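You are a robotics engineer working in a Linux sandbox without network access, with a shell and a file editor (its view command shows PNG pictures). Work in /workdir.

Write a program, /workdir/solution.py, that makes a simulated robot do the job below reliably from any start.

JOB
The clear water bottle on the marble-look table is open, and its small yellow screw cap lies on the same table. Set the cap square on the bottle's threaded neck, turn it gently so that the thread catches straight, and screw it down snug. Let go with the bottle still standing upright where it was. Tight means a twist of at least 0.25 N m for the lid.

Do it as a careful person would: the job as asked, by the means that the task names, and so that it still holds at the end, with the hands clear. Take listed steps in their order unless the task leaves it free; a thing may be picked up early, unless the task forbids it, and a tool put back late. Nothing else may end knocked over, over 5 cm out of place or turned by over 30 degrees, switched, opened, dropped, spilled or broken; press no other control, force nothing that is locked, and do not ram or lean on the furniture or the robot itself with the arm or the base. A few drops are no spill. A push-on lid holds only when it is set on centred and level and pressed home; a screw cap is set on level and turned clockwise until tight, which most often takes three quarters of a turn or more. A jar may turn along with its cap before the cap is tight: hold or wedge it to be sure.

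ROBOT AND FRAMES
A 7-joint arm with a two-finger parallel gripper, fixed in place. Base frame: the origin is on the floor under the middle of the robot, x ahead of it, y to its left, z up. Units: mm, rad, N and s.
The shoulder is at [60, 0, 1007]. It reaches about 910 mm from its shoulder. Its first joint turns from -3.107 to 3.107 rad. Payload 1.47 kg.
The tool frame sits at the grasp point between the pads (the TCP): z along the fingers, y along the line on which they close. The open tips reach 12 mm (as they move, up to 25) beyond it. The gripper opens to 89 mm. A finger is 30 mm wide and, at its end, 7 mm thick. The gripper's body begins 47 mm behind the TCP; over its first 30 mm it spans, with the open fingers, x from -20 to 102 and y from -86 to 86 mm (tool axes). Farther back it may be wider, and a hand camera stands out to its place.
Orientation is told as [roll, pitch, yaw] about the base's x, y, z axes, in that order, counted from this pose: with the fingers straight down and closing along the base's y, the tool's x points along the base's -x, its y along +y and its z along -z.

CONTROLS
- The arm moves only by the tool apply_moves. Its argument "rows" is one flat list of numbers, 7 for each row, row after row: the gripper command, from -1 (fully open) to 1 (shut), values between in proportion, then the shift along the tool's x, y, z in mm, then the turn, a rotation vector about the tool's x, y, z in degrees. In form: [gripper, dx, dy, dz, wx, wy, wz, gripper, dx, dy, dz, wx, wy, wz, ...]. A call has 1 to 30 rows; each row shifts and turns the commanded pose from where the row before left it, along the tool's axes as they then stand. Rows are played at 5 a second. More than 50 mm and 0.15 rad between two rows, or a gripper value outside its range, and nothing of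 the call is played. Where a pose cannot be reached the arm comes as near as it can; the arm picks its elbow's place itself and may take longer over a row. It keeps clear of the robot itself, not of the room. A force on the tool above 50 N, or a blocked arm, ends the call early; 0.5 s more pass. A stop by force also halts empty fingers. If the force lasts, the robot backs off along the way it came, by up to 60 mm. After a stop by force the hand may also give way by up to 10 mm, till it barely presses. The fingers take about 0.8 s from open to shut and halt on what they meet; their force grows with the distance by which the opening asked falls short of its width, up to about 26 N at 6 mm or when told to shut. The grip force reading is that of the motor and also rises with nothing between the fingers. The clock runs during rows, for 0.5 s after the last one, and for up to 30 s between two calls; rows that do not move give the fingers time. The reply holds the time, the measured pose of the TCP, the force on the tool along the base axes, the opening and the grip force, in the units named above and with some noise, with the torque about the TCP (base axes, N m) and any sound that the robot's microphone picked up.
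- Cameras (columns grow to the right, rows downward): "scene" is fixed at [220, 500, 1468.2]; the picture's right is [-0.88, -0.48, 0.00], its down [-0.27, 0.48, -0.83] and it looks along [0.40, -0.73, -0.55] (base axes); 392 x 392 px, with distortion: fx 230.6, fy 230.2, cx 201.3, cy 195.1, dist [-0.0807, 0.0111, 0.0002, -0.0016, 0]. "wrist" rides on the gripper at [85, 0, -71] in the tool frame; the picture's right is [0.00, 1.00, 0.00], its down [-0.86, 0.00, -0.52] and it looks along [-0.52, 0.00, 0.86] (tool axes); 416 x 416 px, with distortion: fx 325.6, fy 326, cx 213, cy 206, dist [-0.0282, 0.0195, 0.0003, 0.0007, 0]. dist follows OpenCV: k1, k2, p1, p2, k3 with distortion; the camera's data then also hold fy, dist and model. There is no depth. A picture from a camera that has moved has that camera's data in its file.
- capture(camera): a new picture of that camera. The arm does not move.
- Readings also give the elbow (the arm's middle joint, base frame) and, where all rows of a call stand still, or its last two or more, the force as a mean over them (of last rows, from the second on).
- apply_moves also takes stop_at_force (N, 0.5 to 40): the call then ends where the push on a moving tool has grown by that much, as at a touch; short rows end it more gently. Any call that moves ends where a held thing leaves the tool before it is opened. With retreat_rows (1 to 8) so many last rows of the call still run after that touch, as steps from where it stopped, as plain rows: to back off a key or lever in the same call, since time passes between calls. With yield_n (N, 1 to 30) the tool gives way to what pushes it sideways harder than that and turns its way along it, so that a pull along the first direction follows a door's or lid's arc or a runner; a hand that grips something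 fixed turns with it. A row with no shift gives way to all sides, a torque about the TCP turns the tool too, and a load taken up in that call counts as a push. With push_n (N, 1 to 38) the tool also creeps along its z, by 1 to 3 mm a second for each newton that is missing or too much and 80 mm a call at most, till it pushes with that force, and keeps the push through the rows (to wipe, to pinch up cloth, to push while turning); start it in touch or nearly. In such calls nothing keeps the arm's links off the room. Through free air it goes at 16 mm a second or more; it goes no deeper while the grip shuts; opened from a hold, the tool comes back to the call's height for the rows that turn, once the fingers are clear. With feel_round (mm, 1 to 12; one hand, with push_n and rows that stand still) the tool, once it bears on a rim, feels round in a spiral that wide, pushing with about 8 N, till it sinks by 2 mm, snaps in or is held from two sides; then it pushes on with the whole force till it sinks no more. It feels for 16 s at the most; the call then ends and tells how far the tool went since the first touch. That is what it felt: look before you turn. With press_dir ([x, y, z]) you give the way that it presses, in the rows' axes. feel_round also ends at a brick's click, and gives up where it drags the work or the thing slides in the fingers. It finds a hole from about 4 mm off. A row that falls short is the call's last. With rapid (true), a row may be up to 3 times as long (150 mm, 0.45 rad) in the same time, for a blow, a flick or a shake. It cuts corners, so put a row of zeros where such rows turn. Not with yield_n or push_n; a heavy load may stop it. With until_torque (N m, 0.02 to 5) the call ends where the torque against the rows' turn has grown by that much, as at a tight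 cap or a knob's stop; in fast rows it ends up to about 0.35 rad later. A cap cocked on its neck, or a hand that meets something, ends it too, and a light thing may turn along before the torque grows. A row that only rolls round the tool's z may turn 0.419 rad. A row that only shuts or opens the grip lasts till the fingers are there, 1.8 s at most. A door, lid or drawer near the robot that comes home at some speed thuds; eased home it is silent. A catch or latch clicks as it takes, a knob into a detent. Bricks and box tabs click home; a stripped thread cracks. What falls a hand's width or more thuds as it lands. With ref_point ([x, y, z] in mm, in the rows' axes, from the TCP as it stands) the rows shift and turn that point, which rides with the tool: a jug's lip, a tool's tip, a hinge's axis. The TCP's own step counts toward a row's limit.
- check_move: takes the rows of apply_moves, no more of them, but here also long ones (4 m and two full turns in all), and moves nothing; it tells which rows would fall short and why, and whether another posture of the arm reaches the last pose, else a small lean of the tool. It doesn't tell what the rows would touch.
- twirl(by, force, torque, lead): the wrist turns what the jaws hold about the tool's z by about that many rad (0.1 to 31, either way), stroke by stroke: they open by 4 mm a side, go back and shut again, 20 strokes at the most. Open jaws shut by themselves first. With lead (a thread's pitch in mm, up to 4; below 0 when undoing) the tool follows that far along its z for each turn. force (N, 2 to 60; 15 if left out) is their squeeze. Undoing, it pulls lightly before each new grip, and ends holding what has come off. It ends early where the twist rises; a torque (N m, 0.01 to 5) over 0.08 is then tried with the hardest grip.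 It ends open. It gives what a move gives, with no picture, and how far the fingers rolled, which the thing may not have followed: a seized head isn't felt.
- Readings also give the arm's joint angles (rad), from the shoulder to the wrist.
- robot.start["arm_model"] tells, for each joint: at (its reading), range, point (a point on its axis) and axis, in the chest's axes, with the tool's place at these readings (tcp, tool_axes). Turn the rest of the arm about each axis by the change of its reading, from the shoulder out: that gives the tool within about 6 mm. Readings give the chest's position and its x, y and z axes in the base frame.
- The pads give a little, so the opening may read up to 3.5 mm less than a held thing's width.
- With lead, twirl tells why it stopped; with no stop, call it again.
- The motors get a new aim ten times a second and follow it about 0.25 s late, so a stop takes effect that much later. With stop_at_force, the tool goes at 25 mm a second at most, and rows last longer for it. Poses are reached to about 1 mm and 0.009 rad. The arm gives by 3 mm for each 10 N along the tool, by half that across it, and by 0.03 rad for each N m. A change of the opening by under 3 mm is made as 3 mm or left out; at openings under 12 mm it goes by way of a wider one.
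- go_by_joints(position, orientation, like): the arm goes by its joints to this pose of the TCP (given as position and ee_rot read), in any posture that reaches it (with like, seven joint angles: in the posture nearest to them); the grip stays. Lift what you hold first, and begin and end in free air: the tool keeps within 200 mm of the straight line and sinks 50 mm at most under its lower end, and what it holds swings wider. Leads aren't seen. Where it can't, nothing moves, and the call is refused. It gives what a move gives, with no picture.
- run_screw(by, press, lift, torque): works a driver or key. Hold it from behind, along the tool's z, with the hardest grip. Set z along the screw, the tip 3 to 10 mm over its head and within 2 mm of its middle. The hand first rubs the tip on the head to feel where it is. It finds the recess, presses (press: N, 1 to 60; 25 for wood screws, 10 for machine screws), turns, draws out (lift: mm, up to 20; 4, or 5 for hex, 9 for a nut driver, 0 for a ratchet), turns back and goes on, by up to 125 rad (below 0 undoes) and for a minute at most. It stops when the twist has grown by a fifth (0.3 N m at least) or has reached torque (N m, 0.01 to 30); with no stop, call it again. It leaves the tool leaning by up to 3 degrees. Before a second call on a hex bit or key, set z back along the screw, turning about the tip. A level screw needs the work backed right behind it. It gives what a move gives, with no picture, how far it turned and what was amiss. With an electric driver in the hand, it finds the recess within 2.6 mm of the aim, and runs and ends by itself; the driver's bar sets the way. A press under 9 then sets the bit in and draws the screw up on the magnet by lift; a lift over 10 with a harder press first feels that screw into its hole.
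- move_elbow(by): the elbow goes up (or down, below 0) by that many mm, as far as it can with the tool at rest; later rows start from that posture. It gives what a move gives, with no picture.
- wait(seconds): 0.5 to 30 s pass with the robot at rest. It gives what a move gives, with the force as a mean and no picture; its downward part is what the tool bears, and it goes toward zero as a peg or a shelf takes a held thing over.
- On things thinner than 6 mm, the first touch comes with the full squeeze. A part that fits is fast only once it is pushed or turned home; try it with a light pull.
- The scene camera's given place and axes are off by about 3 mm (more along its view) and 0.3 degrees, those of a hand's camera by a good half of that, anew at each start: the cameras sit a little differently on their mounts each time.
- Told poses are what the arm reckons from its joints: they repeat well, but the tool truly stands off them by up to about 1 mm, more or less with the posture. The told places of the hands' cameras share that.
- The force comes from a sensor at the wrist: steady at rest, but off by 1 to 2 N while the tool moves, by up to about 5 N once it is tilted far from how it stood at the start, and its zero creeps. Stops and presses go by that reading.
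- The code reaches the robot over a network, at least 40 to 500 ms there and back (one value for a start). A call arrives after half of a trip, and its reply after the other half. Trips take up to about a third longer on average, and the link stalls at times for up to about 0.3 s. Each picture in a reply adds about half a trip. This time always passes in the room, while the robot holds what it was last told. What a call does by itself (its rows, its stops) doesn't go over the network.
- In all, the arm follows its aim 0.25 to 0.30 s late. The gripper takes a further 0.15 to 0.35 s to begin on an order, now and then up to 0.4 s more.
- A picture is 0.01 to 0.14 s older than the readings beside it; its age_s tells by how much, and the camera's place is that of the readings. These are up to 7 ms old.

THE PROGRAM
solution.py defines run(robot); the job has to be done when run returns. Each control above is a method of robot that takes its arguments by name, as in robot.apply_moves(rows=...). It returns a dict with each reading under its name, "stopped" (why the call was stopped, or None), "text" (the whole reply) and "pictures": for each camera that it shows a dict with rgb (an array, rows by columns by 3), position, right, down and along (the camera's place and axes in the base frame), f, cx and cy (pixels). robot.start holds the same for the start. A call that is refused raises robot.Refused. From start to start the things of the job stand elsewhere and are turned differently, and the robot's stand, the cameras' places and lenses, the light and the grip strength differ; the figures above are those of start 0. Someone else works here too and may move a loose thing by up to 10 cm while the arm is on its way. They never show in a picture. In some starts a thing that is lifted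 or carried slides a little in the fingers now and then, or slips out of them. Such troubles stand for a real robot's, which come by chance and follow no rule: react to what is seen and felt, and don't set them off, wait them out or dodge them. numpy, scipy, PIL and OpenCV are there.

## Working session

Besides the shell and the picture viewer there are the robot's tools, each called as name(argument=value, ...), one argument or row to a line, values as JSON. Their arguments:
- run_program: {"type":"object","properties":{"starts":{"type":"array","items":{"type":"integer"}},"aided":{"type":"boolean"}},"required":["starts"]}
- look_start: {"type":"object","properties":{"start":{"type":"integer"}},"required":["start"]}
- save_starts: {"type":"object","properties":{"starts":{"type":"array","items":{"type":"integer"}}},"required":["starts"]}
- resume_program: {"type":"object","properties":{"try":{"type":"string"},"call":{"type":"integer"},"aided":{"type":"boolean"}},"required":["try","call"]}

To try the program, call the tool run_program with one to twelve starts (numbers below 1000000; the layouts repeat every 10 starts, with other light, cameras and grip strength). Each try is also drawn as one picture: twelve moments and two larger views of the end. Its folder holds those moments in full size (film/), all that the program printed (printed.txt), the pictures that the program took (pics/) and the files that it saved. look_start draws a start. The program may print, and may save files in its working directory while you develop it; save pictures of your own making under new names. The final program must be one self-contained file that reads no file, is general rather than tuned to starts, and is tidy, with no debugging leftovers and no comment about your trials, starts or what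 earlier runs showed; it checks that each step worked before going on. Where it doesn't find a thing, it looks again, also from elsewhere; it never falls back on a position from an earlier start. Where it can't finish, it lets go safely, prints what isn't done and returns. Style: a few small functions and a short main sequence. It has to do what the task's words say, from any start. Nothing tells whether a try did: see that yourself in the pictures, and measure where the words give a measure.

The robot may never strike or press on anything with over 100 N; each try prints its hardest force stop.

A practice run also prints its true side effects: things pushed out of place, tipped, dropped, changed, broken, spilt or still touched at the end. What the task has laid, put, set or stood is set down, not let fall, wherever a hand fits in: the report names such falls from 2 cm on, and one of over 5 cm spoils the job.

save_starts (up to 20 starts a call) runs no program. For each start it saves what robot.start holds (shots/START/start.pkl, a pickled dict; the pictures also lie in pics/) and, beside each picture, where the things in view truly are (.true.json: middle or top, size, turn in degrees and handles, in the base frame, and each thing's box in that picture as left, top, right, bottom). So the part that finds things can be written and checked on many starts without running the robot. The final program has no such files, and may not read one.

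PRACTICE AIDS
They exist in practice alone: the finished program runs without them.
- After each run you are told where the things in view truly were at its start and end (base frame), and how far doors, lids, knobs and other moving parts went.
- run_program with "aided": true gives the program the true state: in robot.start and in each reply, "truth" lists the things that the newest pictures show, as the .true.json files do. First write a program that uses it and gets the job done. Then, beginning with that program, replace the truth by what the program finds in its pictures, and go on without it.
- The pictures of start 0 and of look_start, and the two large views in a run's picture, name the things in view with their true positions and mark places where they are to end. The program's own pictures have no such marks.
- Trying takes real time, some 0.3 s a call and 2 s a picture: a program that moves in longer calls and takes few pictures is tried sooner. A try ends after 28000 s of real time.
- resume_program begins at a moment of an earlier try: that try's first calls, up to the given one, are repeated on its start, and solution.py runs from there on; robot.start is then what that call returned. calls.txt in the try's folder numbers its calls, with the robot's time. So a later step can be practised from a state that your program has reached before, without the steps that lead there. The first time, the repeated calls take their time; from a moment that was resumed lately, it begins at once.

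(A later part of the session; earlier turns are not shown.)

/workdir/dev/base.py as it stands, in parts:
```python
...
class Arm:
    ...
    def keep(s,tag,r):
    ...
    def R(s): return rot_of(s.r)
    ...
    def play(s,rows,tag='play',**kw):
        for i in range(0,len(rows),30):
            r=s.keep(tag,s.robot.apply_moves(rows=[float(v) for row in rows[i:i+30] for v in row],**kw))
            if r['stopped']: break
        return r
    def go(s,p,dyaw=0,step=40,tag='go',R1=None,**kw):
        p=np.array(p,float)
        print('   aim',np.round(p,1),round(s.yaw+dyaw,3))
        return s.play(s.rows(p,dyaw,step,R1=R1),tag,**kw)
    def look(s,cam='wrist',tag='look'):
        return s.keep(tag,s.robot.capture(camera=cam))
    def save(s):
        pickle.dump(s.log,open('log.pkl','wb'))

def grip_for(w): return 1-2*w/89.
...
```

resume_program(
  try="runs/005_start2",
  call=16,
  aided=true,
)

```text
start 2: the program ran to its end; ended at 62 s after 17 calls; force stops 0; side effects: water/cap is still touched; picture: runs/006_start2/film.png
truly, at the start (base frame, mm): water bottle middle [401.0, 223.0, 986.0], turned -176.0 degrees
truly, at the end (base frame, mm): water bottle middle [401.0, 222.0, 986.0], turned 120.0 degrees; lid middle [401.0, 222.0, 1090.0], turned 96.0 degrees; white backing paper middle [435.0, 504.0, 884.0], its own corners [[362.0, 509.0, 885.0], [430.0, 433.0, 897.0], [508.0, 499.0, 890.0], [440.0, 577.0, 884.0]], 100% lying open; fragile sticker middle [435.0, 504.0, 884.0], its own corners [[365.0, 509.0, 885.0], [430.0, 436.0, 897.0], [505.0, 500.0, 889.0], [440.0, 575.0, 883.0]], 100% lying open; white backing paper middle [425.0, 521.0, 883.0], its own corners [[353.0, 531.0, 886.0], [415.0, 449.0, 889.0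], [498.0, 512.0, 886.0], [435.0, 594.0, 885.0]], 100% lying open; fragile sticker middle [425.0, 521.0, 883.0], its own corners [[355.0, 531.0, 886.0], [416.0, 452.0, 888.0], [495.0, 512.0, 886.0], [434.0, 591.0, 885.0]], 100% lying open; white backing paper middle [433.0, 540.0, 883.0], its own corners [[363.0, 563.0, 885.0], [410.0, 471.0, 884.0], [502.0, 518.0, 886.0], [455.0, 610.0, 888.0]], 100% lying open; fragile sticker middle [433.0, 540.0, 883.0], its own corners [[365.0, 562.0, 885.0], [411.0, 473.0, 884.0], [500.0, 519.0, 886.0], [454.0, 607.0, 888.0]], 100% lying open; white backing paper middle [427.0, 554.0, 883.0], its own corners [[355.0, 568.0, 886.0], [412.0, 482.0, 883.0], [499.0, 539.0, 886.0], [442.0, 625.0, 891.0]], 100% lying open; fragile sticker middle [427.0, 554.0, 883.0], its own corners [[358.0, 568.0, 886.0], [413.0, 485.0, 882.0], [496.0, 539.0, 885.0], [441.0, 622.0, 890.0]], 100% lying open; small parcel middle [749.0, 326.0, 927.0], turned -47.0 degrees; white backing paper middle [431.0, 569.0, 884.0], its own corners [[452.0, 638.0, 896.0], [361.0, 589.0, 891.0], [410.0, 499.0, 881.0], [501.0, 548.0, 887.0]], 100% lying open; fragile sticker middle [431.0, 569.0, 884.0], its own corners [[451.0, 635.0, 895.0], [364.0, 589.0, 890.0], [411.0, 501.0, 881.0], [499.0, 549.0, 887.0]], 100% lying open
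 223.0, 987.0], -176.0, 0), ('lid', [401.0, 223.0, 1091.0], -140.0, 0)]
6 turn 44.2 [400.8, 222.0, 1111.0] [0.0, 0.004, 1.642] F [-1.8, 0.1, 13.6] T [-0.04, 0.27, 0.1] w 31.2 27.9  
       [('water', [401.0, 222.0, 986.0], 168.0, 0), ('lid', [401.0, 222.0, 1090.0], 150.0, 0)]
7 seat 46.7 [400.7, 222.0, 1110.8] [-0.009, 0.003, 1.644] F [-0.1, 0.7, 30.7] T [-0.1, 0.21, 0.07] w 31.2 28.6 mean force: [-0.15, 0.55, 28.36] 
       [('water', [401.0, 222.0, 986.0], 168.0, 0), ('lid', [401.0, 222.0, 1090.0], 150.0, 0)]
8 turn 48.3 [400.8, 221.9, 1110.7] [-0.01, 0.005, 1.548] F [-0.6, 0.3, 28.7] T [-0.02, 0.02, 0.22] w 31.2 28.1  
       [('water', [401.0, 222.0, 986.0], 166.0, 0), ('lid', [401.0, 222.0, 1090.0], 145.0, 0)]
9 turn 49.9 [401.2, 221.3, 1110.6] [-0.012, 0.002, 1.445] F [-0.3, 0.1, 28.1] T [-0.07, 0.03, 0.24] w 31.2 28.2  
       [('water', [402.0, 221.0, 986.0], 160.0, 0), ('lid', [402.0, 221.0, 1090.0], 139.0, 0)]
10 turn 51.5 [400.9, 221.4, 1110.6] [-0.014, -0.002, 1.332] F [0.0, 0.0, 28.4] T [-0.08, 0.17, 0.23] w 31.2 28.2  
       [('water', [401.0, 222.0, 986.0], 155.0, 0), ('lid', [401.0, 222.0, 1090.0], 132.0, 0)]
11 turn 53.0 [401.0, 221.5, 1110.5] [-0.012, -0.002, 1.229] F [-1.4, -0.9, 28.5] T [-0.06, 0.01, 0.23] w 31.2 27.9  
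       [('water', [401.0, 222.0, 986.0], 149.0, 0), ('lid', [401.0, 222.0, 1090.0], 126.0, 0)]
12 turn 54.6 [401.0, 221.2, 1110.5] [-0.012, -0.005, 1.124] F [0.1, -1.6, 31.0] T [-0.02, 0.13, 0.27] w 31.2 28.0  
       [('water', [401.0, 221.0, 986.0], 143.0, 0), ('lid', [401.0, 221.0, 1090.0], 120.0, 0)]
13 turn 56.2 [400.5, 221.6, 1110.6] [-0.01, -0.007, 1.022] F [0.1, -0.1, 28.6] T [-0.03, 0.02, 0.23] w 31.2 28.4  
       [('water', [401.0, 222.0, 986.0], 137.0, 0), ('lid', [401.0, 222.0, 1090.0], 114.0, 0)]
14 turn 57.8 [400.7, 221.3, 1110.5] [-0.01, -0.009, 0.915] F [0.2, 0.5, 30.5] T [-0.06, 0.05, 0.24] w 31.2 28.1  
       [('water', [401.0, 222.0, 986.0], 131.0, 0), ('lid', [401.0, 222.0, 1090.0], 108.0, 0)]
15 turn 59.3 [400.3, 221.5, 1110.5] [-0.01, -0.009, 0.812] F [-0.4, -1.2, 28.9] T [-0.07, 0.02, 0.21] w 31.2 27.8  
       [('water', [401.0, 222.0, 986.0], 125.0, 0), ('lid', [401.0, 222.0, 1090.0], 102.0, 0)]
16 turn 61.0 [400.3, 221.6, 1110.5] [-0.009, -0.011, 0.709] F [0.6, 0.4, 31.2] T [-0.01, 0.05, 0.27] w 31.2 28.4  
       [('water', [401.0, 222.0, 986.0], 120.0, 0), ('lid', [401.0, 222.0, 1090.0], 96.0, 0)]
       [('water', [401.0, 222.0, 986.0], 120.0, 0), ('lid', [401.0, 222.0, 1090.0], 96.0, 0)]
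```

```bash
cd /workdir; head -16 runs/006_start2/printed.txt | cut -c1-260; cat runs/006_start2/calls.txt | tail -20
```

```text
0 start 28.0 [401.4, 223.1, 1120.2] [0.003, 0.002, -0.001] F [-0.1, -0.1, -0.3] T [0.03, 0.0, 0.0] w 31.2 28.0 stopped in row 5: the force on the tool changed by as much as was asked; the commanded pose now lies on the row's line, as far along as the tool got 
1 seat 30.6 [401.2, 222.9, 1113.8] [0.002, 0.004, -0.001] F [-0.2, 0.0, 4.4] T [-0.04, 0.17, 0.02] w 31.2 27.8 mean force: [-0.01, 0.06, 3.12] 
       [('water', [401.0, 223.0, 986.0], -176.0, 0), ('lid', [401.0, 223.0, 1093.0], 56.0, 0)]
2 turn 33.2 [401.1, 223.2, 1113.2] [0.005, 0.004, -0.968] F [0.5, 1.2, 7.3] T [0.06, 0.11, 0.04] w 31.2 27.9  
       [('water', [401.0, 223.0, 987.0], -176.0, 0), ('lid', [401.0, 223.0, 1092.0], 1.0, 0)]
3 seat 35.1 [401.5, 223.4, 1113.2] [0.004, 0.002, -0.971] F [-2.7, 0.0, 15.0] T [0.01, 0.23, 0.02] w 31.2 27.7 mean force: [-2.45, -0.01, 13.76] 
       [('water', [402.0, 223.0, 987.0], -176.0, 0), ('lid', [402.0, 223.0, 1092.0], 1.0, 0)]
4 turn 38.1 [401.4, 223.4, 1112.5] [0.004, 0.002, -2.199] F [0.9, 1.1, 12.9] T [-0.11, -0.01, 0.04] w 31.2 28.1  
       [('water', [402.0, 223.0, 987.0], -176.0, 0), ('lid', [402.0, 223.0, 1092.0], -70.0, 0)]
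5 turn 41.2 [401.4, 223.0, 1111.8] [0.0, 0.002, 2.866] F [1.1, 1.2, 13.2] T [-0.03, -0.03, 0.03] w 31.2 27.9  
       [('water', [402.0, 223.0, 987.0], -176.0, 0), ('lid', [401.0, 223.0, 1091.0], -140.0, 0)]
6 turn 44.2 [400.8, 222.0, 1111.0] [0.0, 0.004, 1.642] F [-1.8, 0.1, 13.6] T [-0.04, 0.27, 0.1] w 31.2 27.9  
       [('water', [401.0, 222.0, 986.0], 168.0, 0), ('lid', [401.0, 222.0, 1090.0], 150.0, 0)]
7 seat 46.7 [400.7, 222.0, 1110.8] [-0.009, 0.003, 1.644] F [-0.1, 0.7, 30.7] T [-0.1, 0.21, 0.07] w 31.2 28.6 mean force: [-0.15, 0.55, 28.36] 
       [('water', [401.0, 222.0, 986.0], 168.0, 0), ('lid', [401.0, 222.0, 1090.0], 150.0, 0)]
8 turn 48.3 [400.8, 221.9, 1110.7] [-0.01, 0.005, 1.548] F [-0.6, 0.3, 28.7] T [-0.02, 0.02, 0.22] w 31.2 28.1  
14 25.2 s capture
15 25.8 s capture
16 28.0 s apply_moves
17 30.6 s apply_moves
18 33.2 s apply_moves
19 35.1 s apply_moves
20 38.1 s apply_moves
21 41.2 s apply_moves
22 44.2 s apply_moves
23 46.7 s apply_moves
24 48.3 s apply_moves
25 49.9 s apply_moves
26 51.5 s apply_moves
27 53.0 s apply_moves
28 54.6 s apply_moves
29 56.2 s apply_moves
30 57.8 s apply_moves
31 59.3 s apply_moves
32 61.0 s apply_moves
33 61.5 s capture
```

```bash
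cd /workdir; cat > dev/e4.py <<'E'
def run(robot):
    a=Arm(robot)
    a.tell=1; a.grip=1
    a.play([[1,0,0,0,0,0,0]]*8,'seat',push_n=38)
    a.play([[1,0,0,0,0,0,3]]*25,'turn',push_n=38,until_torque=0.2)
    for k in range(4):
        a.play([[1,0,0,0,0,0,1]]*3,'turn',push_n=38)
    a.keep('wait',robot.wait(seconds=0.5))
    for k in range(4):
        if a.r['wrist_force'][2]<44:
            a.play([[1,0,0,0.5,0,0,0]]+[[1,0,0,0,0,0,0]]*2,'down')
    for k in range(4):
        a.play([[1,0,0,0,0,0,1]]*3,'turn')
    a.keep('wait',robot.wait(seconds=2))
    a.look()
    a.save()
E
cat dev/base.py dev/e4.py > solution.py
```

```text
(no output)
```

resume_program(
  try="runs/006_start2",
  call=21,
  aided=true,
)

```text
start 2: the program ran to its end; ended at 74 s after 17 calls; force stops 0; side effects: water/cap is still touched; picture: runs/007_start2/film.png
truly, at the start (base frame, mm): water bottle middle [401.0, 223.0, 986.0], turned -176.0 degrees
truly, at the end (base frame, mm): water bottle middle [404.0, 221.0, 986.0], turned 166.0 degrees; lid middle [404.0, 221.0, 1090.0], turned 140.0 degrees; white backing paper middle [435.0, 504.0, 884.0], its own corners [[362.0, 509.0, 885.0], [430.0, 433.0, 897.0], [508.0, 499.0, 890.0], [440.0, 577.0, 884.0]], 100% lying open; fragile sticker middle [435.0, 504.0, 884.0], its own corners [[365.0, 509.0, 885.0], [430.0, 436.0, 897.0], [505.0, 500.0, 889.0], [440.0, 575.0, 883.0]], 100% lying open; white backing paper middle [425.0, 521.0, 883.0], its own corners [[353.0, 531.0, 886.0], [415.0, 449.0, 889.0], [498.0, 512.0, 886.0], [435.0, 594.0, 885.0]], 100% lying open; fragile sticker middle [425.0, 521.0, 883.0], its own corners [[355.0, 531.0, 886.0], [416.0, 452.0, 888.0], [495.0, 512.0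, 886.0], [434.0, 591.0, 885.0]], 100% lying open; white backing paper middle [433.0, 540.0, 883.0], its own corners [[363.0, 563.0, 885.0], [410.0, 471.0, 884.0], [502.0, 518.0, 886.0], [455.0, 610.0, 888.0]], 100% lying open; fragile sticker middle [433.0, 540.0, 883.0], its own corners [[365.0, 562.0, 885.0], [411.0, 473.0, 884.0], [500.0, 519.0, 886.0], [454.0, 607.0, 888.0]], 100% lying open; white backing paper middle [427.0, 554.0, 883.0], its own corners [[355.0, 568.0, 886.0], [412.0, 482.0, 883.0], [499.0, 539.0, 886.0], [442.0, 625.0, 891.0]], 100% lying open; fragile sticker middle [427.0, 554.0, 883.0], its own corners [[358.0, 568.0, 886.0], [413.0, 485.0, 882.0], [496.0, 539.0, 885.0], [441.0, 622.0, 890.0]], 100% lying open; small parcel middle [749.0, 326.0, 927.0], turned -47.0 degrees; white backing paper middle [431.0, 569.0, 884.0], its own corners [[452.0, 638.0, 896.0], [361.0, 589.0, 891.0], [410.0, 499.0, 881.0], [501.0, 548.0, 887.0]], 100% lying open; fragile sticker middle [431.0, 569.0, 884.0], its own corners [[451.0, 635.0, 895.0], [364.0, 589.0, 890.0], [411.0, 501.0, 881.0], [499.0, 549.0, 887.0]], 100% lying open
0.2, 0.31] w 31.6 27.6  
       [('water', [404.0, 222.0, 986.0], 175.0, 0), ('lid', [404.0, 222.0, 1090.0], 150.0, 0)]
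7 wait 57.2 [403.0, 221.7, 1109.5] [-0.039, -0.003, 1.651] F [-0.7, 0.9, 37.7] T [-0.02, 0.22, 0.3] w 31.6 27.3 mean force: [-0.71, 0.87, 37.75] 
       [('water', [404.0, 222.0, 986.0], 175.0, 0), ('lid', [404.0, 222.0, 1090.0], 150.0, 0)]
8 down 58.7 [403.0, 221.6, 1109.3] [-0.039, -0.005, 1.651] F [-1.2, 1.1, 39.6] T [0.02, 0.21, 0.27] w 31.6 27.6 mean force: [-1.12, 1.05, 39.52] 
       [('water', [404.0, 222.0, 986.0], 175.0, 0), ('lid', [404.0, 222.0, 1090.0], 150.0, 0)]
9 down 60.3 [403.0, 221.6, 1109.3] [-0.04, -0.007, 1.649] F [-1.2, 1.3, 39.4] T [0.04, 0.18, 0.21] w 31.6 27.8 mean force: [-1.25, 1.1, 39.33] 
       [('water', [404.0, 222.0, 986.0], 175.0, 0), ('lid', [404.0, 222.0, 1090.0], 150.0, 0)]
10 down 61.9 [402.6, 221.6, 1109.0] [-0.038, -0.007, 1.646] F [-1.1, 1.3, 39.4] T [0.09, 0.2, 0.13] w 31.6 27.9 mean force: [-1.12, 1.3, 39.46] 
       [('water', [404.0, 222.0, 986.0], 175.0, 0), ('lid', [404.0, 222.0, 1090.0], 150.0, 0)]
11 down 63.5 [402.6, 221.6, 1108.9] [-0.04, -0.009, 1.644] F [-1.1, 1.6, 41.4] T [0.11, 0.24, 0.1] w 31.6 27.3 mean force: [-1.19, 1.51, 41.48] 
       [('water', [404.0, 222.0, 986.0], 175.0, 0), ('lid', [404.0, 222.0, 1090.0], 150.0, 0)]
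12 turn 65.0 [402.7, 221.5, 1108.6] [-0.037, -0.007, 1.602] F [-1.0, 1.0, 41.5] T [0.01, 0.17, 0.33] w 31.6 28.0  
       [('water', [404.0, 222.0, 986.0], 174.0, 0), ('lid', [404.0, 222.0, 1090.0], 148.0, 0)]
13 turn 66.7 [402.8, 220.9, 1108.7] [-0.042, -0.007, 1.546] F [1.6, 0.5, 39.2] T [-0.01, 0.18, 0.27] w 31.6 28.0  
       [('water', [404.0, 221.0, 986.0], 172.0, 0), ('lid', [404.0, 221.0, 1090.0], 145.0, 0)]
14 turn 68.2 [402.6, 220.5, 1108.5] [-0.04, -0.005, 1.491] F [0.4, -1.7, 38.9] T [0.04, 0.14, 0.23] w 31.6 27.5  
       [('water', [404.0, 221.0, 986.0], 169.0, 0), ('lid', [404.0, 221.0, 1090.0], 142.0, 0)]
15 turn 69.8 [402.6, 220.8, 1108.3] [-0.037, -0.012, 1.44] F [-1.8, -1.6, 38.9] T [-0.06, 0.14, 0.32] w 31.6 28.1  
       [('water', [404.0, 221.0, 986.0], 166.0, 0), ('lid', [404.0, 221.0, 1090.0], 140.0, 0)]
16 wait 72.8 [402.6, 220.8, 1108.2] [-0.037, -0.012, 1.438] F [-1.7, -1.4, 38.8] T [-0.07, 0.13, 0.27] w 31.6 27.8 mean force: [-1.81, -1.58, 38.8] 
       [('water', [404.0, 221.0, 986.0], 166.0, 0), ('lid', [404.0, 221.0, 1090.0], 140.0, 0)]
       [('water', [404.0, 221.0, 986.0], 166.0, 0), ('lid', [404.0, 221.0, 1090.0], 140.0, 0)]
```

```bash
cd /workdir; cat runs/007_start2/printed.txt | cut -c1-260
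```

```text
0 start 41.2 [401.3, 223.0, 1111.6] [0.0, 0.002, 2.866] F [1.1, 1.2, 13.2] T [-0.03, -0.03, 0.03] w 31.2 28.0  
1 seat 43.8 [401.2, 223.0, 1111.3] [-0.007, 0.014, 2.866] F [-0.8, 3.7, 37.2] T [0.07, 0.06, 0.04] w 31.2 27.8 mean force: [-0.58, 3.4, 34.26] 
       [('water', [402.0, 223.0, 987.0], -176.0, 0), ('lid', [402.0, 223.0, 1091.0], -140.0, 0)]
2 turn 49.5 [401.8, 222.0, 1110.0] [-0.019, 0.002, 1.847] F [-0.1, -0.5, 0.5] T [0.0, 0.02, 0.0] w 31.2 27.9 stopped in row 21: the torque grew by the amount asked; the commanded pose is now the measured one STOP stopped in row 21: the torque grew by the amoun
       [('water', [402.0, 222.0, 987.0], -179.0, 0), ('lid', [402.0, 222.0, 1090.0], 161.0, 0)]
3 turn 51.0 [402.3, 222.1, 1109.8] [-0.033, 0.0, 1.803] F [-0.7, 2.2, 31.7] T [-0.08, 0.27, 0.2] w 31.6 27.6  
       [('water', [403.0, 222.0, 986.0], 178.0, 0), ('lid', [403.0, 222.0, 1090.0], 159.0, 0)]
4 turn 52.6 [402.7, 221.8, 1109.8] [-0.037, -0.002, 1.758] F [-1.3, 2.4, 37.5] T [-0.05, 0.17, 0.25] w 31.6 28.4  
       [('water', [403.0, 222.0, 986.0], 177.0, 0), ('lid', [403.0, 222.0, 1090.0], 156.0, 0)]
5 turn 54.2 [402.9, 221.7, 1109.7] [-0.036, -0.004, 1.705] F [-1.1, 0.8, 36.7] T [-0.04, 0.03, 0.25] w 31.6 27.8  
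       [('water', [404.0, 222.0, 986.0], 176.0, 0), ('lid', [404.0, 222.0, 1090.0], 153.0, 0)]
6 turn 55.8 [402.9, 221.7, 1109.5] [-0.039, -0.003, 1.651] F [-0.7, 1.0, 37.9] T [-0.03, 0.2, 0.31] w 31.6 27.6  
       [('water', [404.0, 222.0, 986.0], 175.0, 0), ('lid', [404.0, 222.0, 1090.0], 150.0, 0)]
7 wait 57.2 [403.0, 221.7, 1109.5] [-0.039, -0.003, 1.651] F [-0.7, 0.9, 37.7] T [-0.02, 0.22, 0.3] w 31.6 27.3 mean force: [-0.71, 0.87, 37.75] 
       [('water', [404.0, 222.0, 986.0], 175.0, 0), ('lid', [404.0, 222.0, 1090.0], 150.0, 0)]
8 down 58.7 [403.0, 221.6, 1109.3] [-0.039, -0.005, 1.651] F [-1.2, 1.1, 39.6] T [0.02, 0.21, 0.27] w 31.6 27.6 mean force: [-1.12, 1.05, 39.52] 
       [('water', [404.0, 222.0, 986.0], 175.0, 0), ('lid', [404.0, 222.0, 1090.0], 150.0, 0)]
9 down 60.3 [403.0, 221.6, 1109.3] [-0.04, -0.007, 1.649] F [-1.2, 1.3, 39.4] T [0.04, 0.18, 0.21] w 31.6 27.8 mean force: [-1.25, 1.1, 39.33] 
       [('water', [404.0, 222.0, 986.0], 175.0, 0), ('lid', [404.0, 222.0, 1090.0], 150.0, 0)]
10 down 61.9 [402.6, 221.6, 1109.0] [-0.038, -0.007, 1.646] F [-1.1, 1.3, 39.4] T [0.09, 0.2, 0.13] w 31.6 27.9 mean force: [-1.12, 1.3, 39.46] 
       [('water', [404.0, 222.0, 986.0], 175.0, 0), ('lid', [404.0, 222.0, 1090.0], 150.0, 0)]
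11 down 63.5 [402.6, 221.6, 1108.9] [-0.04, -0.009, 1.644] F [-1.1, 1.6, 41.4] T [0.11, 0.24, 0.1] w 31.6 27.3 mean force: [-1.19, 1.51, 41.48] 
       [('water', [404.0, 222.0, 986.0], 175.0, 0), ('lid', [404.0, 222.0, 1090.0], 150.0, 0)]
12 turn 65.0 [402.7, 221.5, 1108.6] [-0.037, -0.007, 1.602] F [-1.0, 1.0, 41.5] T [0.01, 0.17, 0.33] w 31.6 28.0  
       [('water', [404.0, 222.0, 986.0], 174.0, 0), ('lid', [404.0, 222.0, 1090.0], 148.0, 0)]
13 turn 66.7 [402.8, 220.9, 1108.7] [-0.042, -0.007, 1.546] F [1.6, 0.5, 39.2] T [-0.01, 0.18, 0.27] w 31.6 28.0  
       [('water', [404.0, 221.0, 986.0], 172.0, 0), ('lid', [404.0, 221.0, 1090.0], 145.0, 0)]
14 turn 68.2 [402.6, 220.5, 1108.5] [-0.04, -0.005, 1.491] F [0.4, -1.7, 38.9] T [0.04, 0.14, 0.23] w 31.6 27.5  
       [('water', [404.0, 221.0, 986.0], 169.0, 0), ('lid', [404.0, 221.0, 1090.0], 142.0, 0)]
15 turn 69.8 [402.6, 220.8, 1108.3] [-0.037, -0.012, 1.44] F [-1.8, -1.6, 38.9] T [-0.06, 0.14, 0.32] w 31.6 28.1  
       [('water', [404.0, 221.0, 986.0], 166.0, 0), ('lid', [404.0, 221.0, 1090.0], 140.0, 0)]
16 wait 72.8 [402.6, 220.8, 1108.2] [-0.037, -0.012, 1.438] F [-1.7, -1.4, 38.8] T [-0.07, 0.13, 0.27] w 31.6 27.8 mean force: [-1.81, -1.58, 38.8] 
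       [('water', [404.0, 221.0, 986.0], 166.0, 0), ('lid', [404.0, 221.0, 1090.0], 140.0, 0)]
       [('water', [404.0, 221.0, 986.0], 166.0, 0), ('lid', [404.0, 221.0, 1090.0], 140.0, 0)]
```

```bash
cd /workdir; cat > dev/hand.py <<'E'
import pickle,cv2,numpy as np
from PIL import Image
def proj(p,X):
    d=np.atleast_2d(X)-p['position']
    c=np.stack([d@p['right'],d@p['down'],d@p['along']],1)
    K=np.array([[p['f'],0,p['cx']],[0,p['fy'],p['cy']],[0,0,1]])
    return cv2.projectPoints(c,np.zeros(3),np.zeros(3),K,np.array(p['dist']))[0][:,0]
a=[]
for i in [0,1,7,10,11,17]:
    d=pickle.load(open(f'shots/{i}/start.pkl','rb'));p=d['pictures']['scene']
    T=np.array(d['position']);D=np.diag([-1,1,-1])
    c=proj(p,T+[0,0,100])[0].astype(int)
    im=cv2.copyMakeBorder(p['rgb'],100,100,100,100,0)
    S=3.5
    im=cv2.resize(im[c[1]+25:c[1]+175,c[0]+25:c[0]+175],None,fx=S,fy=S,interpolation=cv2.INTER_CUBIC)
    im=np.clip(255*(im/255.)**0.6,0,255).astype(np.uint8)
    for x in [-100,-50,0,50,100,150]:
        for z in [0,-50,-100,-150,-200,-250]:
            u=(proj(p,T+D@[x,0,z])[0]-c+75.5)*S
            cv2.circle(im,tuple(u.astype(int)),2,(255,0,0) if x else (0,255,0),-1)
    u=(proj(p,T+D@[85,0,-71])[0]-c+75.5)*S; cv2.circle(im,tuple(u.astype(int)),3,(0,255,255),-1)
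    a.append(im)
Image.fromarray(np.vstack([np.hstack(a[:3]),np.hstack(a[3:])])).save('dev/z.png')
E
python dev/hand.py
```

```text
(no output)
```

View /workdir/dev/z.png

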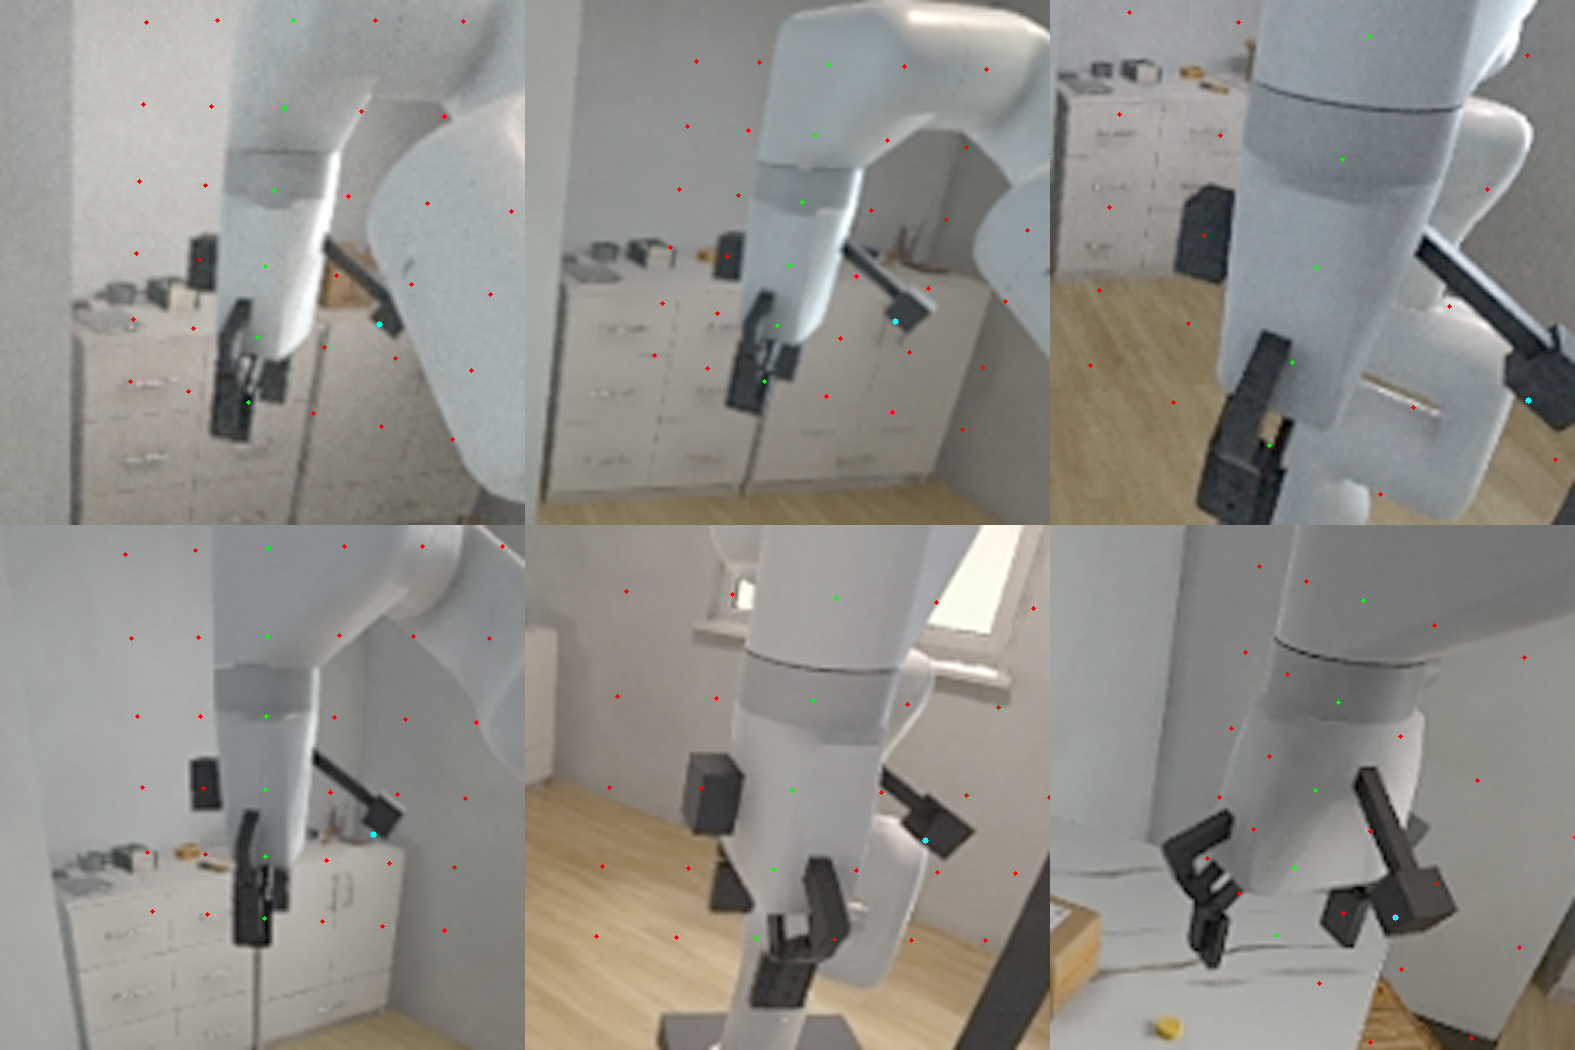

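```bash
cd /workdir; cat >> dev/base.py <<'E'
def cop(r):
    F=np.array(r['wrist_force']);T=np.array(r['wrist_torque']);h=(r['position'][2]-880)/1000
    N=F[2]+5
    return np.round(1000*np.array([-(T[1]+h*F[0]),T[0]-h*F[1]])/N,1)
def row(a,shift=(0,0,0),turn=(0,0,0)):
    return [a.grip,*(a.R.T@np.array(shift,float)),*np.degrees(a.R.T@np.array(turn,float))]
def tilt(a):
    return np.cross(a.R[:,2],[0,0,-1.])
E
cat > dev/e5.py <<'E'
def run(robot):
    a=Arm(robot)
    a.grip=1
    for k in range(5):
        a.go([401,223,1126],step=15)
    a.tell=1
    a.play([[1,0,0,0,0,0,0]]*12,'seat',push_n=5)
    a.play([[1,0,0,0,0,0,7]]*15,'turn',push_n=8,until_torque=0.15)
    a.play([[1,0,0,0,0,0,7]]*30,'turn',push_n=12,until_torque=0.06)
    a.play([[1,0,0,0,0,0,0]]*3,'rest')
    p0=a.pos
    print('rest',p0)
    def fix(gain=1):
        F=np.array(a.r['wrist_force']); F[2]=0
        return row(a,F/6.7*gain,tilt(a)*gain)
    for push in [15,25,34,34,34]:
        a.play([fix()]+[[1,0,0,0,0,0,0]]*4,'press',push_n=push)
        print('      cop',cop(a.r))
    for k in range(10):
        a.play([fix(0.6)]+[[1,0,0,0,0,0,1.5]]*2,'turn',push_n=34)
        print('      cop',cop(a.r))
    a.save()
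E
cat dev/base.py dev/e5.py > solution.py
```

```text
(no output)
```

resume_program(
  try="runs/005_start2",
  call=12,
  aided=true,
)

```text
start 2: the program ran to its end; ended at 74 s after 24 calls; force stops 0; side effects: water/cap is still touched; picture: runs/008_start2/film.png
truly, at the start (base frame, mm): water bottle middle [401.0, 223.0, 986.0], turned -176.0 degrees
truly, at the end (base frame, mm): water bottle middle [401.0, 223.0, 986.0], turned 162.0 degrees; lid middle [401.0, 223.0, 1090.0], turned 139.0 degrees; white backing paper middle [435.0, 504.0, 884.0], its own corners [[362.0, 509.0, 885.0], [430.0, 433.0, 897.0], [508.0, 499.0, 890.0], [440.0, 577.0, 884.0]], 100% lying open; fragile sticker middle [435.0, 504.0, 884.0], its own corners [[365.0, 509.0, 885.0], [430.0, 436.0, 897.0], [505.0, 500.0, 889.0], [440.0, 575.0, 883.0]], 100% lying open; white backing paper middle [425.0, 521.0, 883.0], its own corners [[353.0, 531.0, 886.0], [415.0, 449.0, 889.0], [498.0, 512.0, 886.0], [435.0, 594.0, 885.0]], 100% lying open; fragile sticker middle [425.0, 521.0, 883.0], its own corners [[355.0, 531.0, 886.0], [416.0, 452.0, 888.0], [495.0, 512.0, 886.0], [434.0, 591.0, 885.0]], 100% lying open; white backing paper middle [433.0, 540.0, 883.0], its own corners [[363.0, 563.0, 885.0], [410.0, 471.0, 884.0], [502.0, 518.0, 886.0], [455.0, 610.0, 888.0]], 100% lying open; fragile sticker middle [433.0, 540.0, 883.0], its own corners [[365.0, 562.0, 885.0], [411.0, 473.0, 884.0], [500.0, 519.0, 886.0], [454.0, 607.0, 888.0]], 100% lying open; white backing paper middle [427.0, 554.0, 883.0], its own corners [[355.0, 568.0, 886.0], [412.0, 482.0, 883.0], [499.0, 539.0, 886.0], [442.0, 625.0, 891.0]], 100% lying open; fragile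 sticker middle [427.0, 554.0, 883.0], its own corners [[358.0, 568.0, 886.0], [413.0, 485.0, 882.0], [496.0, 539.0, 885.0], [441.0, 622.0, 890.0]], 100% lying open; small parcel middle [749.0, 326.0, 927.0], turned -47.0 degrees; white backing paper middle [431.0, 569.0, 884.0], its own corners [[452.0, 638.0, 896.0], [361.0, 589.0, 891.0], [410.0, 499.0, 881.0], [501.0, 548.0, 887.0]], 100% lying open; fragile sticker middle [431.0, 569.0, 884.0], its own corners [[451.0, 635.0, 895.0], [364.0, 589.0, 890.0], [411.0, 501.0, 881.0], [499.0, 549.0, 887.0]], 100% lying open
48] F [-1.7, 0.8, 33.5] T [0.1, -0.02, 0.09] w 31.2 27.5 mean force: [-0.65, 0.89, 33.84] 
       [('water', [401.0, 223.0, 986.0], 180.0, 0), ('lid', [401.0, 223.0, 1090.0], 167.0, 0)]
      cop [10.7 -2.2]
15 turn 59.4 [400.8, 222.7, 1110.3] [0.0, 0.004, 1.901] F [1.8, 1.0, 33.4] T [0.17, 0.07, 0.16] w 31.2 27.9  
       [('water', [401.0, 223.0, 986.0], 180.0, 0), ('lid', [401.0, 223.0, 1090.0], 164.0, 0)]
      cop [-12.6  -1.6]
16 turn 61.0 [401.0, 222.8, 1110.2] [0.0, 0.0, 1.852] F [0.9, 1.1, 33.4] T [-0.04, -0.08, 0.2] w 31.2 27.4  
       [('water', [401.0, 223.0, 986.0], 179.0, 0), ('lid', [401.0, 223.0, 1090.0], 162.0, 0)]
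      cop [-3.3 -7.6]
17 turn 62.6 [401.2, 222.9, 1110.1] [0.002, 0.0, 1.798] F [-1.4, 1.4, 33.3] T [0.01, -0.07, 0.22] w 31.2 27.8  
       [('water', [401.0, 223.0, 986.0], 178.0, 0), ('lid', [401.0, 223.0, 1090.0], 159.0, 0)]
      cop [10.2 -8.1]
18 turn 64.2 [401.2, 222.8, 1110.0] [0.0, 0.002, 1.75] F [1.8, 0.7, 33.8] T [0.16, 0.0, 0.23] w 31.2 28.3  
       [('water', [401.0, 223.0, 986.0], 178.0, 0), ('lid', [401.0, 223.0, 1090.0], 156.0, 0)]
      cop [-10.7  -0. ]
19 turn 65.7 [400.8, 222.5, 1109.9] [-0.002, 0.0, 1.695] F [0.5, -1.8, 32.8] T [-0.08, 0.01, 0.25] w 31.2 27.8  
       [('water', [401.0, 223.0, 986.0], 176.0, 0), ('lid', [401.0, 223.0, 1090.0], 153.0, 0)]
      cop [-3.3  8.8]
20 turn 67.3 [401.0, 222.9, 1109.9] [0.0, -0.002, 1.646] F [-1.2, 1.0, 35.3] T [0.01, -0.09, 0.27] w 31.2 27.8  
       [('water', [401.0, 224.0, 986.0], 173.0, 0), ('lid', [401.0, 224.0, 1090.0], 151.0, 0)]
      cop [ 9.1 -5.5]
21 turn 68.9 [400.6, 222.5, 1109.7] [-0.002, 0.0, 1.588] F [2.0, 1.1, 34.5] T [0.0, 0.11, 0.23] w 31.2 27.8  
       [('water', [401.0, 223.0, 986.0], 170.0, 0), ('lid', [401.0, 223.0, 1090.0], 147.0, 0)]
      cop [-14.4  -6.4]
22 turn 70.5 [401.0, 223.3, 1109.6] [0.004, 0.002, 1.541] F [-1.3, 2.1, 33.9] T [0.03, -0.08, 0.23] w 31.2 27.8  
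       [('water', [401.0, 224.0, 986.0], 167.0, 0), ('lid', [401.0, 224.0, 1090.0], 145.0, 0)]
      cop [  9.7 -11.6]
23 turn 72.1 [400.8, 222.5, 1109.5] [-0.001, 0.0, 1.488] F [1.6, 0.5, 33.8] T [-0.06, 0.06, 0.21] w 31.2 28.1  
       [('water', [401.0, 223.0, 986.0], 165.0, 0), ('lid', [401.0, 223.0, 1090.0], 142.0, 0)]
      cop [-11.   -4.5]
24 turn 73.6 [400.7, 222.7, 1109.5] [0.0, 0.0, 1.433] F [-0.5, -1.9, 34.1] T [-0.04, 0.07, 0.26] w 31.2 28.1  
       [('water', [401.0, 223.0, 986.0], 162.0, 0), ('lid', [401.0, 223.0, 1090.0], 139.0, 0)]
      cop [ 1.1 10.1]
```

```bash
cd /workdir; cat runs/008_start2/printed.txt | cut -c1-260
```

```text
0 start 23.1 [400.9, 223.8, 1160.6] [-0.002, -0.005, 0.0] F [0.2, -0.3, -0.2] T [0.05, 0.03, 0.0] w 31.2 28.0  
   aim [ 401.  223. 1126.] 0.0
1 go 24.7 [401.0, 222.4, 1125.5] [-0.005, 0.0, 0.0] F [0.2, -0.2, -0.2] T [0.03, 0.04, 0.0] w 31.2 27.8  
   aim [ 401.  223. 1126.] 0.0
2 go 25.9 [401.2, 223.6, 1125.7] [0.005, 0.009, 0.0] F [0.0, -0.2, -0.2] T [0.02, 0.0, 0.0] w 31.2 27.9  
   aim [ 401.  223. 1126.] 0.0
3 go 27.1 [401.2, 222.3, 1125.9] [-0.005, -0.002, -0.002] F [-0.1, -0.2, -0.5] T [0.02, -0.01, 0.01] w 31.2 27.7  
   aim [ 401.  223. 1126.] -0.002
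4 go 28.3 [401.3, 222.6, 1126.2] [0.005, -0.002, -0.002] F [0.2, -0.3, -0.2] T [0.03, 0.02, 0.0] w 31.2 28.4  
   aim [ 401.  223. 1126.] -0.002
5 go 29.5 [400.2, 223.9, 1126.4] [-0.005, -0.003, 0.0] F [0.2, -0.1, -0.2] T [0.01, 0.02, 0.01] w 31.2 28.1  
6 seat 32.8 [401.1, 223.1, 1114.0] [0.0, 0.0, 0.0] F [0.0, -0.4, 6.1] T [0.1, 0.19, 0.02] w 31.2 27.9 mean force: [0.11, -0.3, 2.76] 
       [('water', [402.0, 223.0, 987.0], -176.0, 0), ('lid', [402.0, 223.0, 1093.0], 56.0, 0)]
7 turn 36.8 [401.1, 223.0, 1112.8] [0.016, 0.0, -1.833] F [1.0, -0.3, 6.3] T [-0.1, -0.43, 0.0] w 31.6 28.6  
       [('water', [401.0, 223.0, 987.0], 180.0, 0), ('lid', [402.0, 223.0, 1092.0], -48.0, 1)]
8 turn 46.3 [400.5, 223.0, 1110.9] [0.011, 0.003, 1.944] F [-0.1, 0.0, 0.8] T [-0.07, 0.12, -0.01] w 31.2 27.7 stopped in row 21: the torque grew by the amount asked; the commanded pose is now the measured one STOP stopped in row 21: the torque grew by the amo
       [('water', [400.0, 223.0, 987.0], -180.0, 0), ('lid', [400.0, 223.0, 1090.0], 168.0, 0)]
9 rest 48.0 [400.6, 222.9, 1110.9] [0.011, 0.002, 1.944] F [-0.2, 0.0, 0.2] T [-0.06, 0.11, 0.0] w 31.2 28.2 mean force: [-0.22, 0.03, 0.21] 
       [('water', [401.0, 223.0, 987.0], -180.0, 0), ('lid', [400.0, 223.0, 1090.0], 168.0, 0)]
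rest [ 400.6  222.9 1110.9]
10 press 49.9 [399.8, 222.5, 1110.6] [-0.005, 0.001, 1.946] F [-0.4, 0.6, 15.4] T [-0.11, 0.43, 0.0] w 31.2 28.0 mean force: [-0.45, 0.61, 15.07] 
       [('water', [400.0, 223.0, 987.0], 180.0, 0), ('lid', [400.0, 223.0, 1090.0], 168.0, 1)]
      cop [-16.6 -12.2]
11 press 51.9 [400.2, 222.8, 1110.4] [-0.011, 0.004, 1.946] F [0.2, 2.3, 24.5] T [0.03, 0.29, 0.02] w 31.2 28.0 mean force: [0.38, 2.04, 24.06] 
       [('water', [401.0, 223.0, 987.0], 180.0, 0), ('lid', [401.0, 223.0, 1090.0], 168.0, 0)]
      cop [-11.4 -16.9]
12 press 53.9 [400.3, 222.8, 1110.3] [-0.01, 0.002, 1.95] F [-0.9, 1.3, 33.8] T [-0.04, 0.17, 0.05] w 31.2 27.5 mean force: [-0.92, 1.41, 33.39] 
       [('water', [401.0, 223.0, 986.0], 180.0, 0), ('lid', [401.0, 223.0, 1090.0], 168.0, 0)]
      cop [ 1.  -8.7]
13 press 55.9 [400.8, 222.6, 1110.4] [-0.005, -0.002, 1.953] F [1.7, 1.3, 33.6] T [-0.06, 0.05, 0.1] w 31.2 27.8 mean force: [1.56, 1.41, 33.85] 
       [('water', [401.0, 223.0, 986.0], 180.0, 0), ('lid', [401.0, 223.0, 1090.0], 167.0, 0)]
      cop [-11.4  -9.3]
14 press 57.8 [400.9, 222.7, 1110.4] [0.0, -0.002, 1.948] F [-1.7, 0.8, 33.5] T [0.1, -0.02, 0.09] w 31.2 27.5 mean force: [-0.65, 0.89, 33.84] 
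       [('water', [401.0, 223.0, 986.0], 180.0, 0), ('lid', [401.0, 223.0, 1090.0], 167.0, 0)]
      cop [10.7 -2.2]
15 turn 59.4 [400.8, 222.7, 1110.3] [0.0, 0.004, 1.901] F [1.8, 1.0, 33.4] T [0.17, 0.07, 0.16] w 31.2 27.9  
       [('water', [401.0, 223.0, 986.0], 180.0, 0), ('lid', [401.0, 223.0, 1090.0], 164.0, 0)]
      cop [-12.6  -1.6]
16 turn 61.0 [401.0, 222.8, 1110.2] [0.0, 0.0, 1.852] F [0.9, 1.1, 33.4] T [-0.04, -0.08, 0.2] w 31.2 27.4  
       [('water', [401.0, 223.0, 986.0], 179.0, 0), ('lid', [401.0, 223.0, 1090.0], 162.0, 0)]
      cop [-3.3 -7.6]
17 turn 62.6 [401.2, 222.9, 1110.1] [0.002, 0.0, 1.798] F [-1.4, 1.4, 33.3] T [0.01, -0.07, 0.22] w 31.2 27.8  
       [('water', [401.0, 223.0, 986.0], 178.0, 0), ('lid', [401.0, 223.0, 1090.0], 159.0, 0)]
      cop [10.2 -8.1]
18 turn 64.2 [401.2, 222.8, 1110.0] [0.0, 0.002, 1.75] F [1.8, 0.7, 33.8] T [0.16, 0.0, 0.23] w 31.2 28.3  
       [('water', [401.0, 223.0, 986.0], 178.0, 0), ('lid', [401.0, 223.0, 1090.0], 156.0, 0)]
      cop [-10.7  -0. ]
19 turn 65.7 [400.8, 222.5, 1109.9] [-0.002, 0.0, 1.695] F [0.5, -1.8, 32.8] T [-0.08, 0.01, 0.25] w 31.2 27.8  
       [('water', [401.0, 223.0, 986.0], 176.0, 0), ('lid', [401.0, 223.0, 1090.0], 153.0, 0)]
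      cop [-3.3  8.8]
20 turn 67.3 [401.0, 222.9, 1109.9] [0.0, -0.002, 1.646] F [-1.2, 1.0, 35.3] T [0.01, -0.09, 0.27] w 31.2 27.8  
       [('water', [401.0, 224.0, 986.0], 173.0, 0), ('lid', [401.0, 224.0, 1090.0], 151.0, 0)]
      cop [ 9.1 -5.5]
21 turn 68.9 [400.6, 222.5, 1109.7] [-0.002, 0.0, 1.588] F [2.0, 1.1, 34.5] T [0.0, 0.11, 0.23] w 31.2 27.8  
       [('water', [401.0, 223.0, 986.0], 170.0, 0), ('lid', [401.0, 223.0, 1090.0], 147.0, 0)]
      cop [-14.4  -6.4]
22 turn 70.5 [401.0, 223.3, 1109.6] [0.004, 0.002, 1.541] F [-1.3, 2.1, 33.9] T [0.03, -0.08, 0.23] w 31.2 27.8  
       [('water', [401.0, 224.0, 986.0], 167.0, 0), ('lid', [401.0, 224.0, 1090.0], 145.0, 0)]
      cop [  9.7 -11.6]
23 turn 72.1 [400.8, 222.5, 1109.5] [-0.001, 0.0, 1.488] F [1.6, 0.5, 33.8] T [-0.06, 0.06, 0.21] w 31.2 28.1  
       [('water', [401.0, 223.0, 986.0], 165.0, 0), ('lid', [401.0, 223.0, 1090.0], 142.0, 0)]
      cop [-11.   -4.5]
24 turn 73.6 [400.7, 222.7, 1109.5] [0.0, 0.0, 1.433] F [-0.5, -1.9, 34.1] T [-0.04, 0.07, 0.26] w 31.2 28.1  
       [('water', [401.0, 223.0, 986.0], 162.0, 0), ('lid', [401.0, 223.0, 1090.0], 139.0, 0)]
      cop [ 1.1 10.1]
```

```bash
cd /workdir; cat runs/008_start2/calls.txt | sed -n 12,24p; cat > dev/e6.py <<'E'
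def run(robot):
    a=Arm(robot)
    a.tell=1
    p0=a.pos
    a.grip=grip_for(55)
    a.play([[a.grip,0,0,0,0,0,0]]*3,'open')
    a.go(p0+[0,0,22],step=10)
    a.grip=grip_for(16)
    a.play([[a.grip,0,0,0,0,0,0]]*5,'narrow')
    a.look()
    Z=[a.grip,0,0,0,0,0,0]
    a.play([Z]*10,'press',push_n=8)
    a.play([Z]*8,'press',push_n=38)
    print('      cop',cop(a.r))
    a.play([row(a,(0,0,0),tilt(a))]+[Z]*4,'press',push_n=38)
    print('      cop',cop(a.r))
    a.look()
    a.play([[a.grip,0,0,0,0,0,2]]*10,'turn',push_n=38)
    print('      cop',cop(a.r))
    a.play([[a.grip,0,0,0.5,0,0,0]]*4+[Z]*2,'down')
    a.play([[a.grip,0,0,0,0,0,2]]*4,'turn')
    print('      cop',cop(a.r))
    a.play([[a.grip,0,0,0,0,0,2]]*4,'turn')
    print('      cop',cop(a.r))
    a.play([[a.grip,0,0,-3,0,0,0]]*8,'up')
    a.look()
    a.save()
E
cat dev/base.py dev/e6.py > solution.py
```

```text
12 23.1 s apply_moves
13 24.7 s apply_moves
14 25.9 s apply_moves
15 27.1 s apply_moves
16 28.3 s apply_moves
17 29.5 s apply_moves
18 32.8 s apply_moves
19 36.8 s apply_moves
20 46.3 s apply_moves
21 48.0 s apply_moves
22 49.9 s apply_moves
23 51.9 s apply_moves
24 53.9 s apply_moves
```

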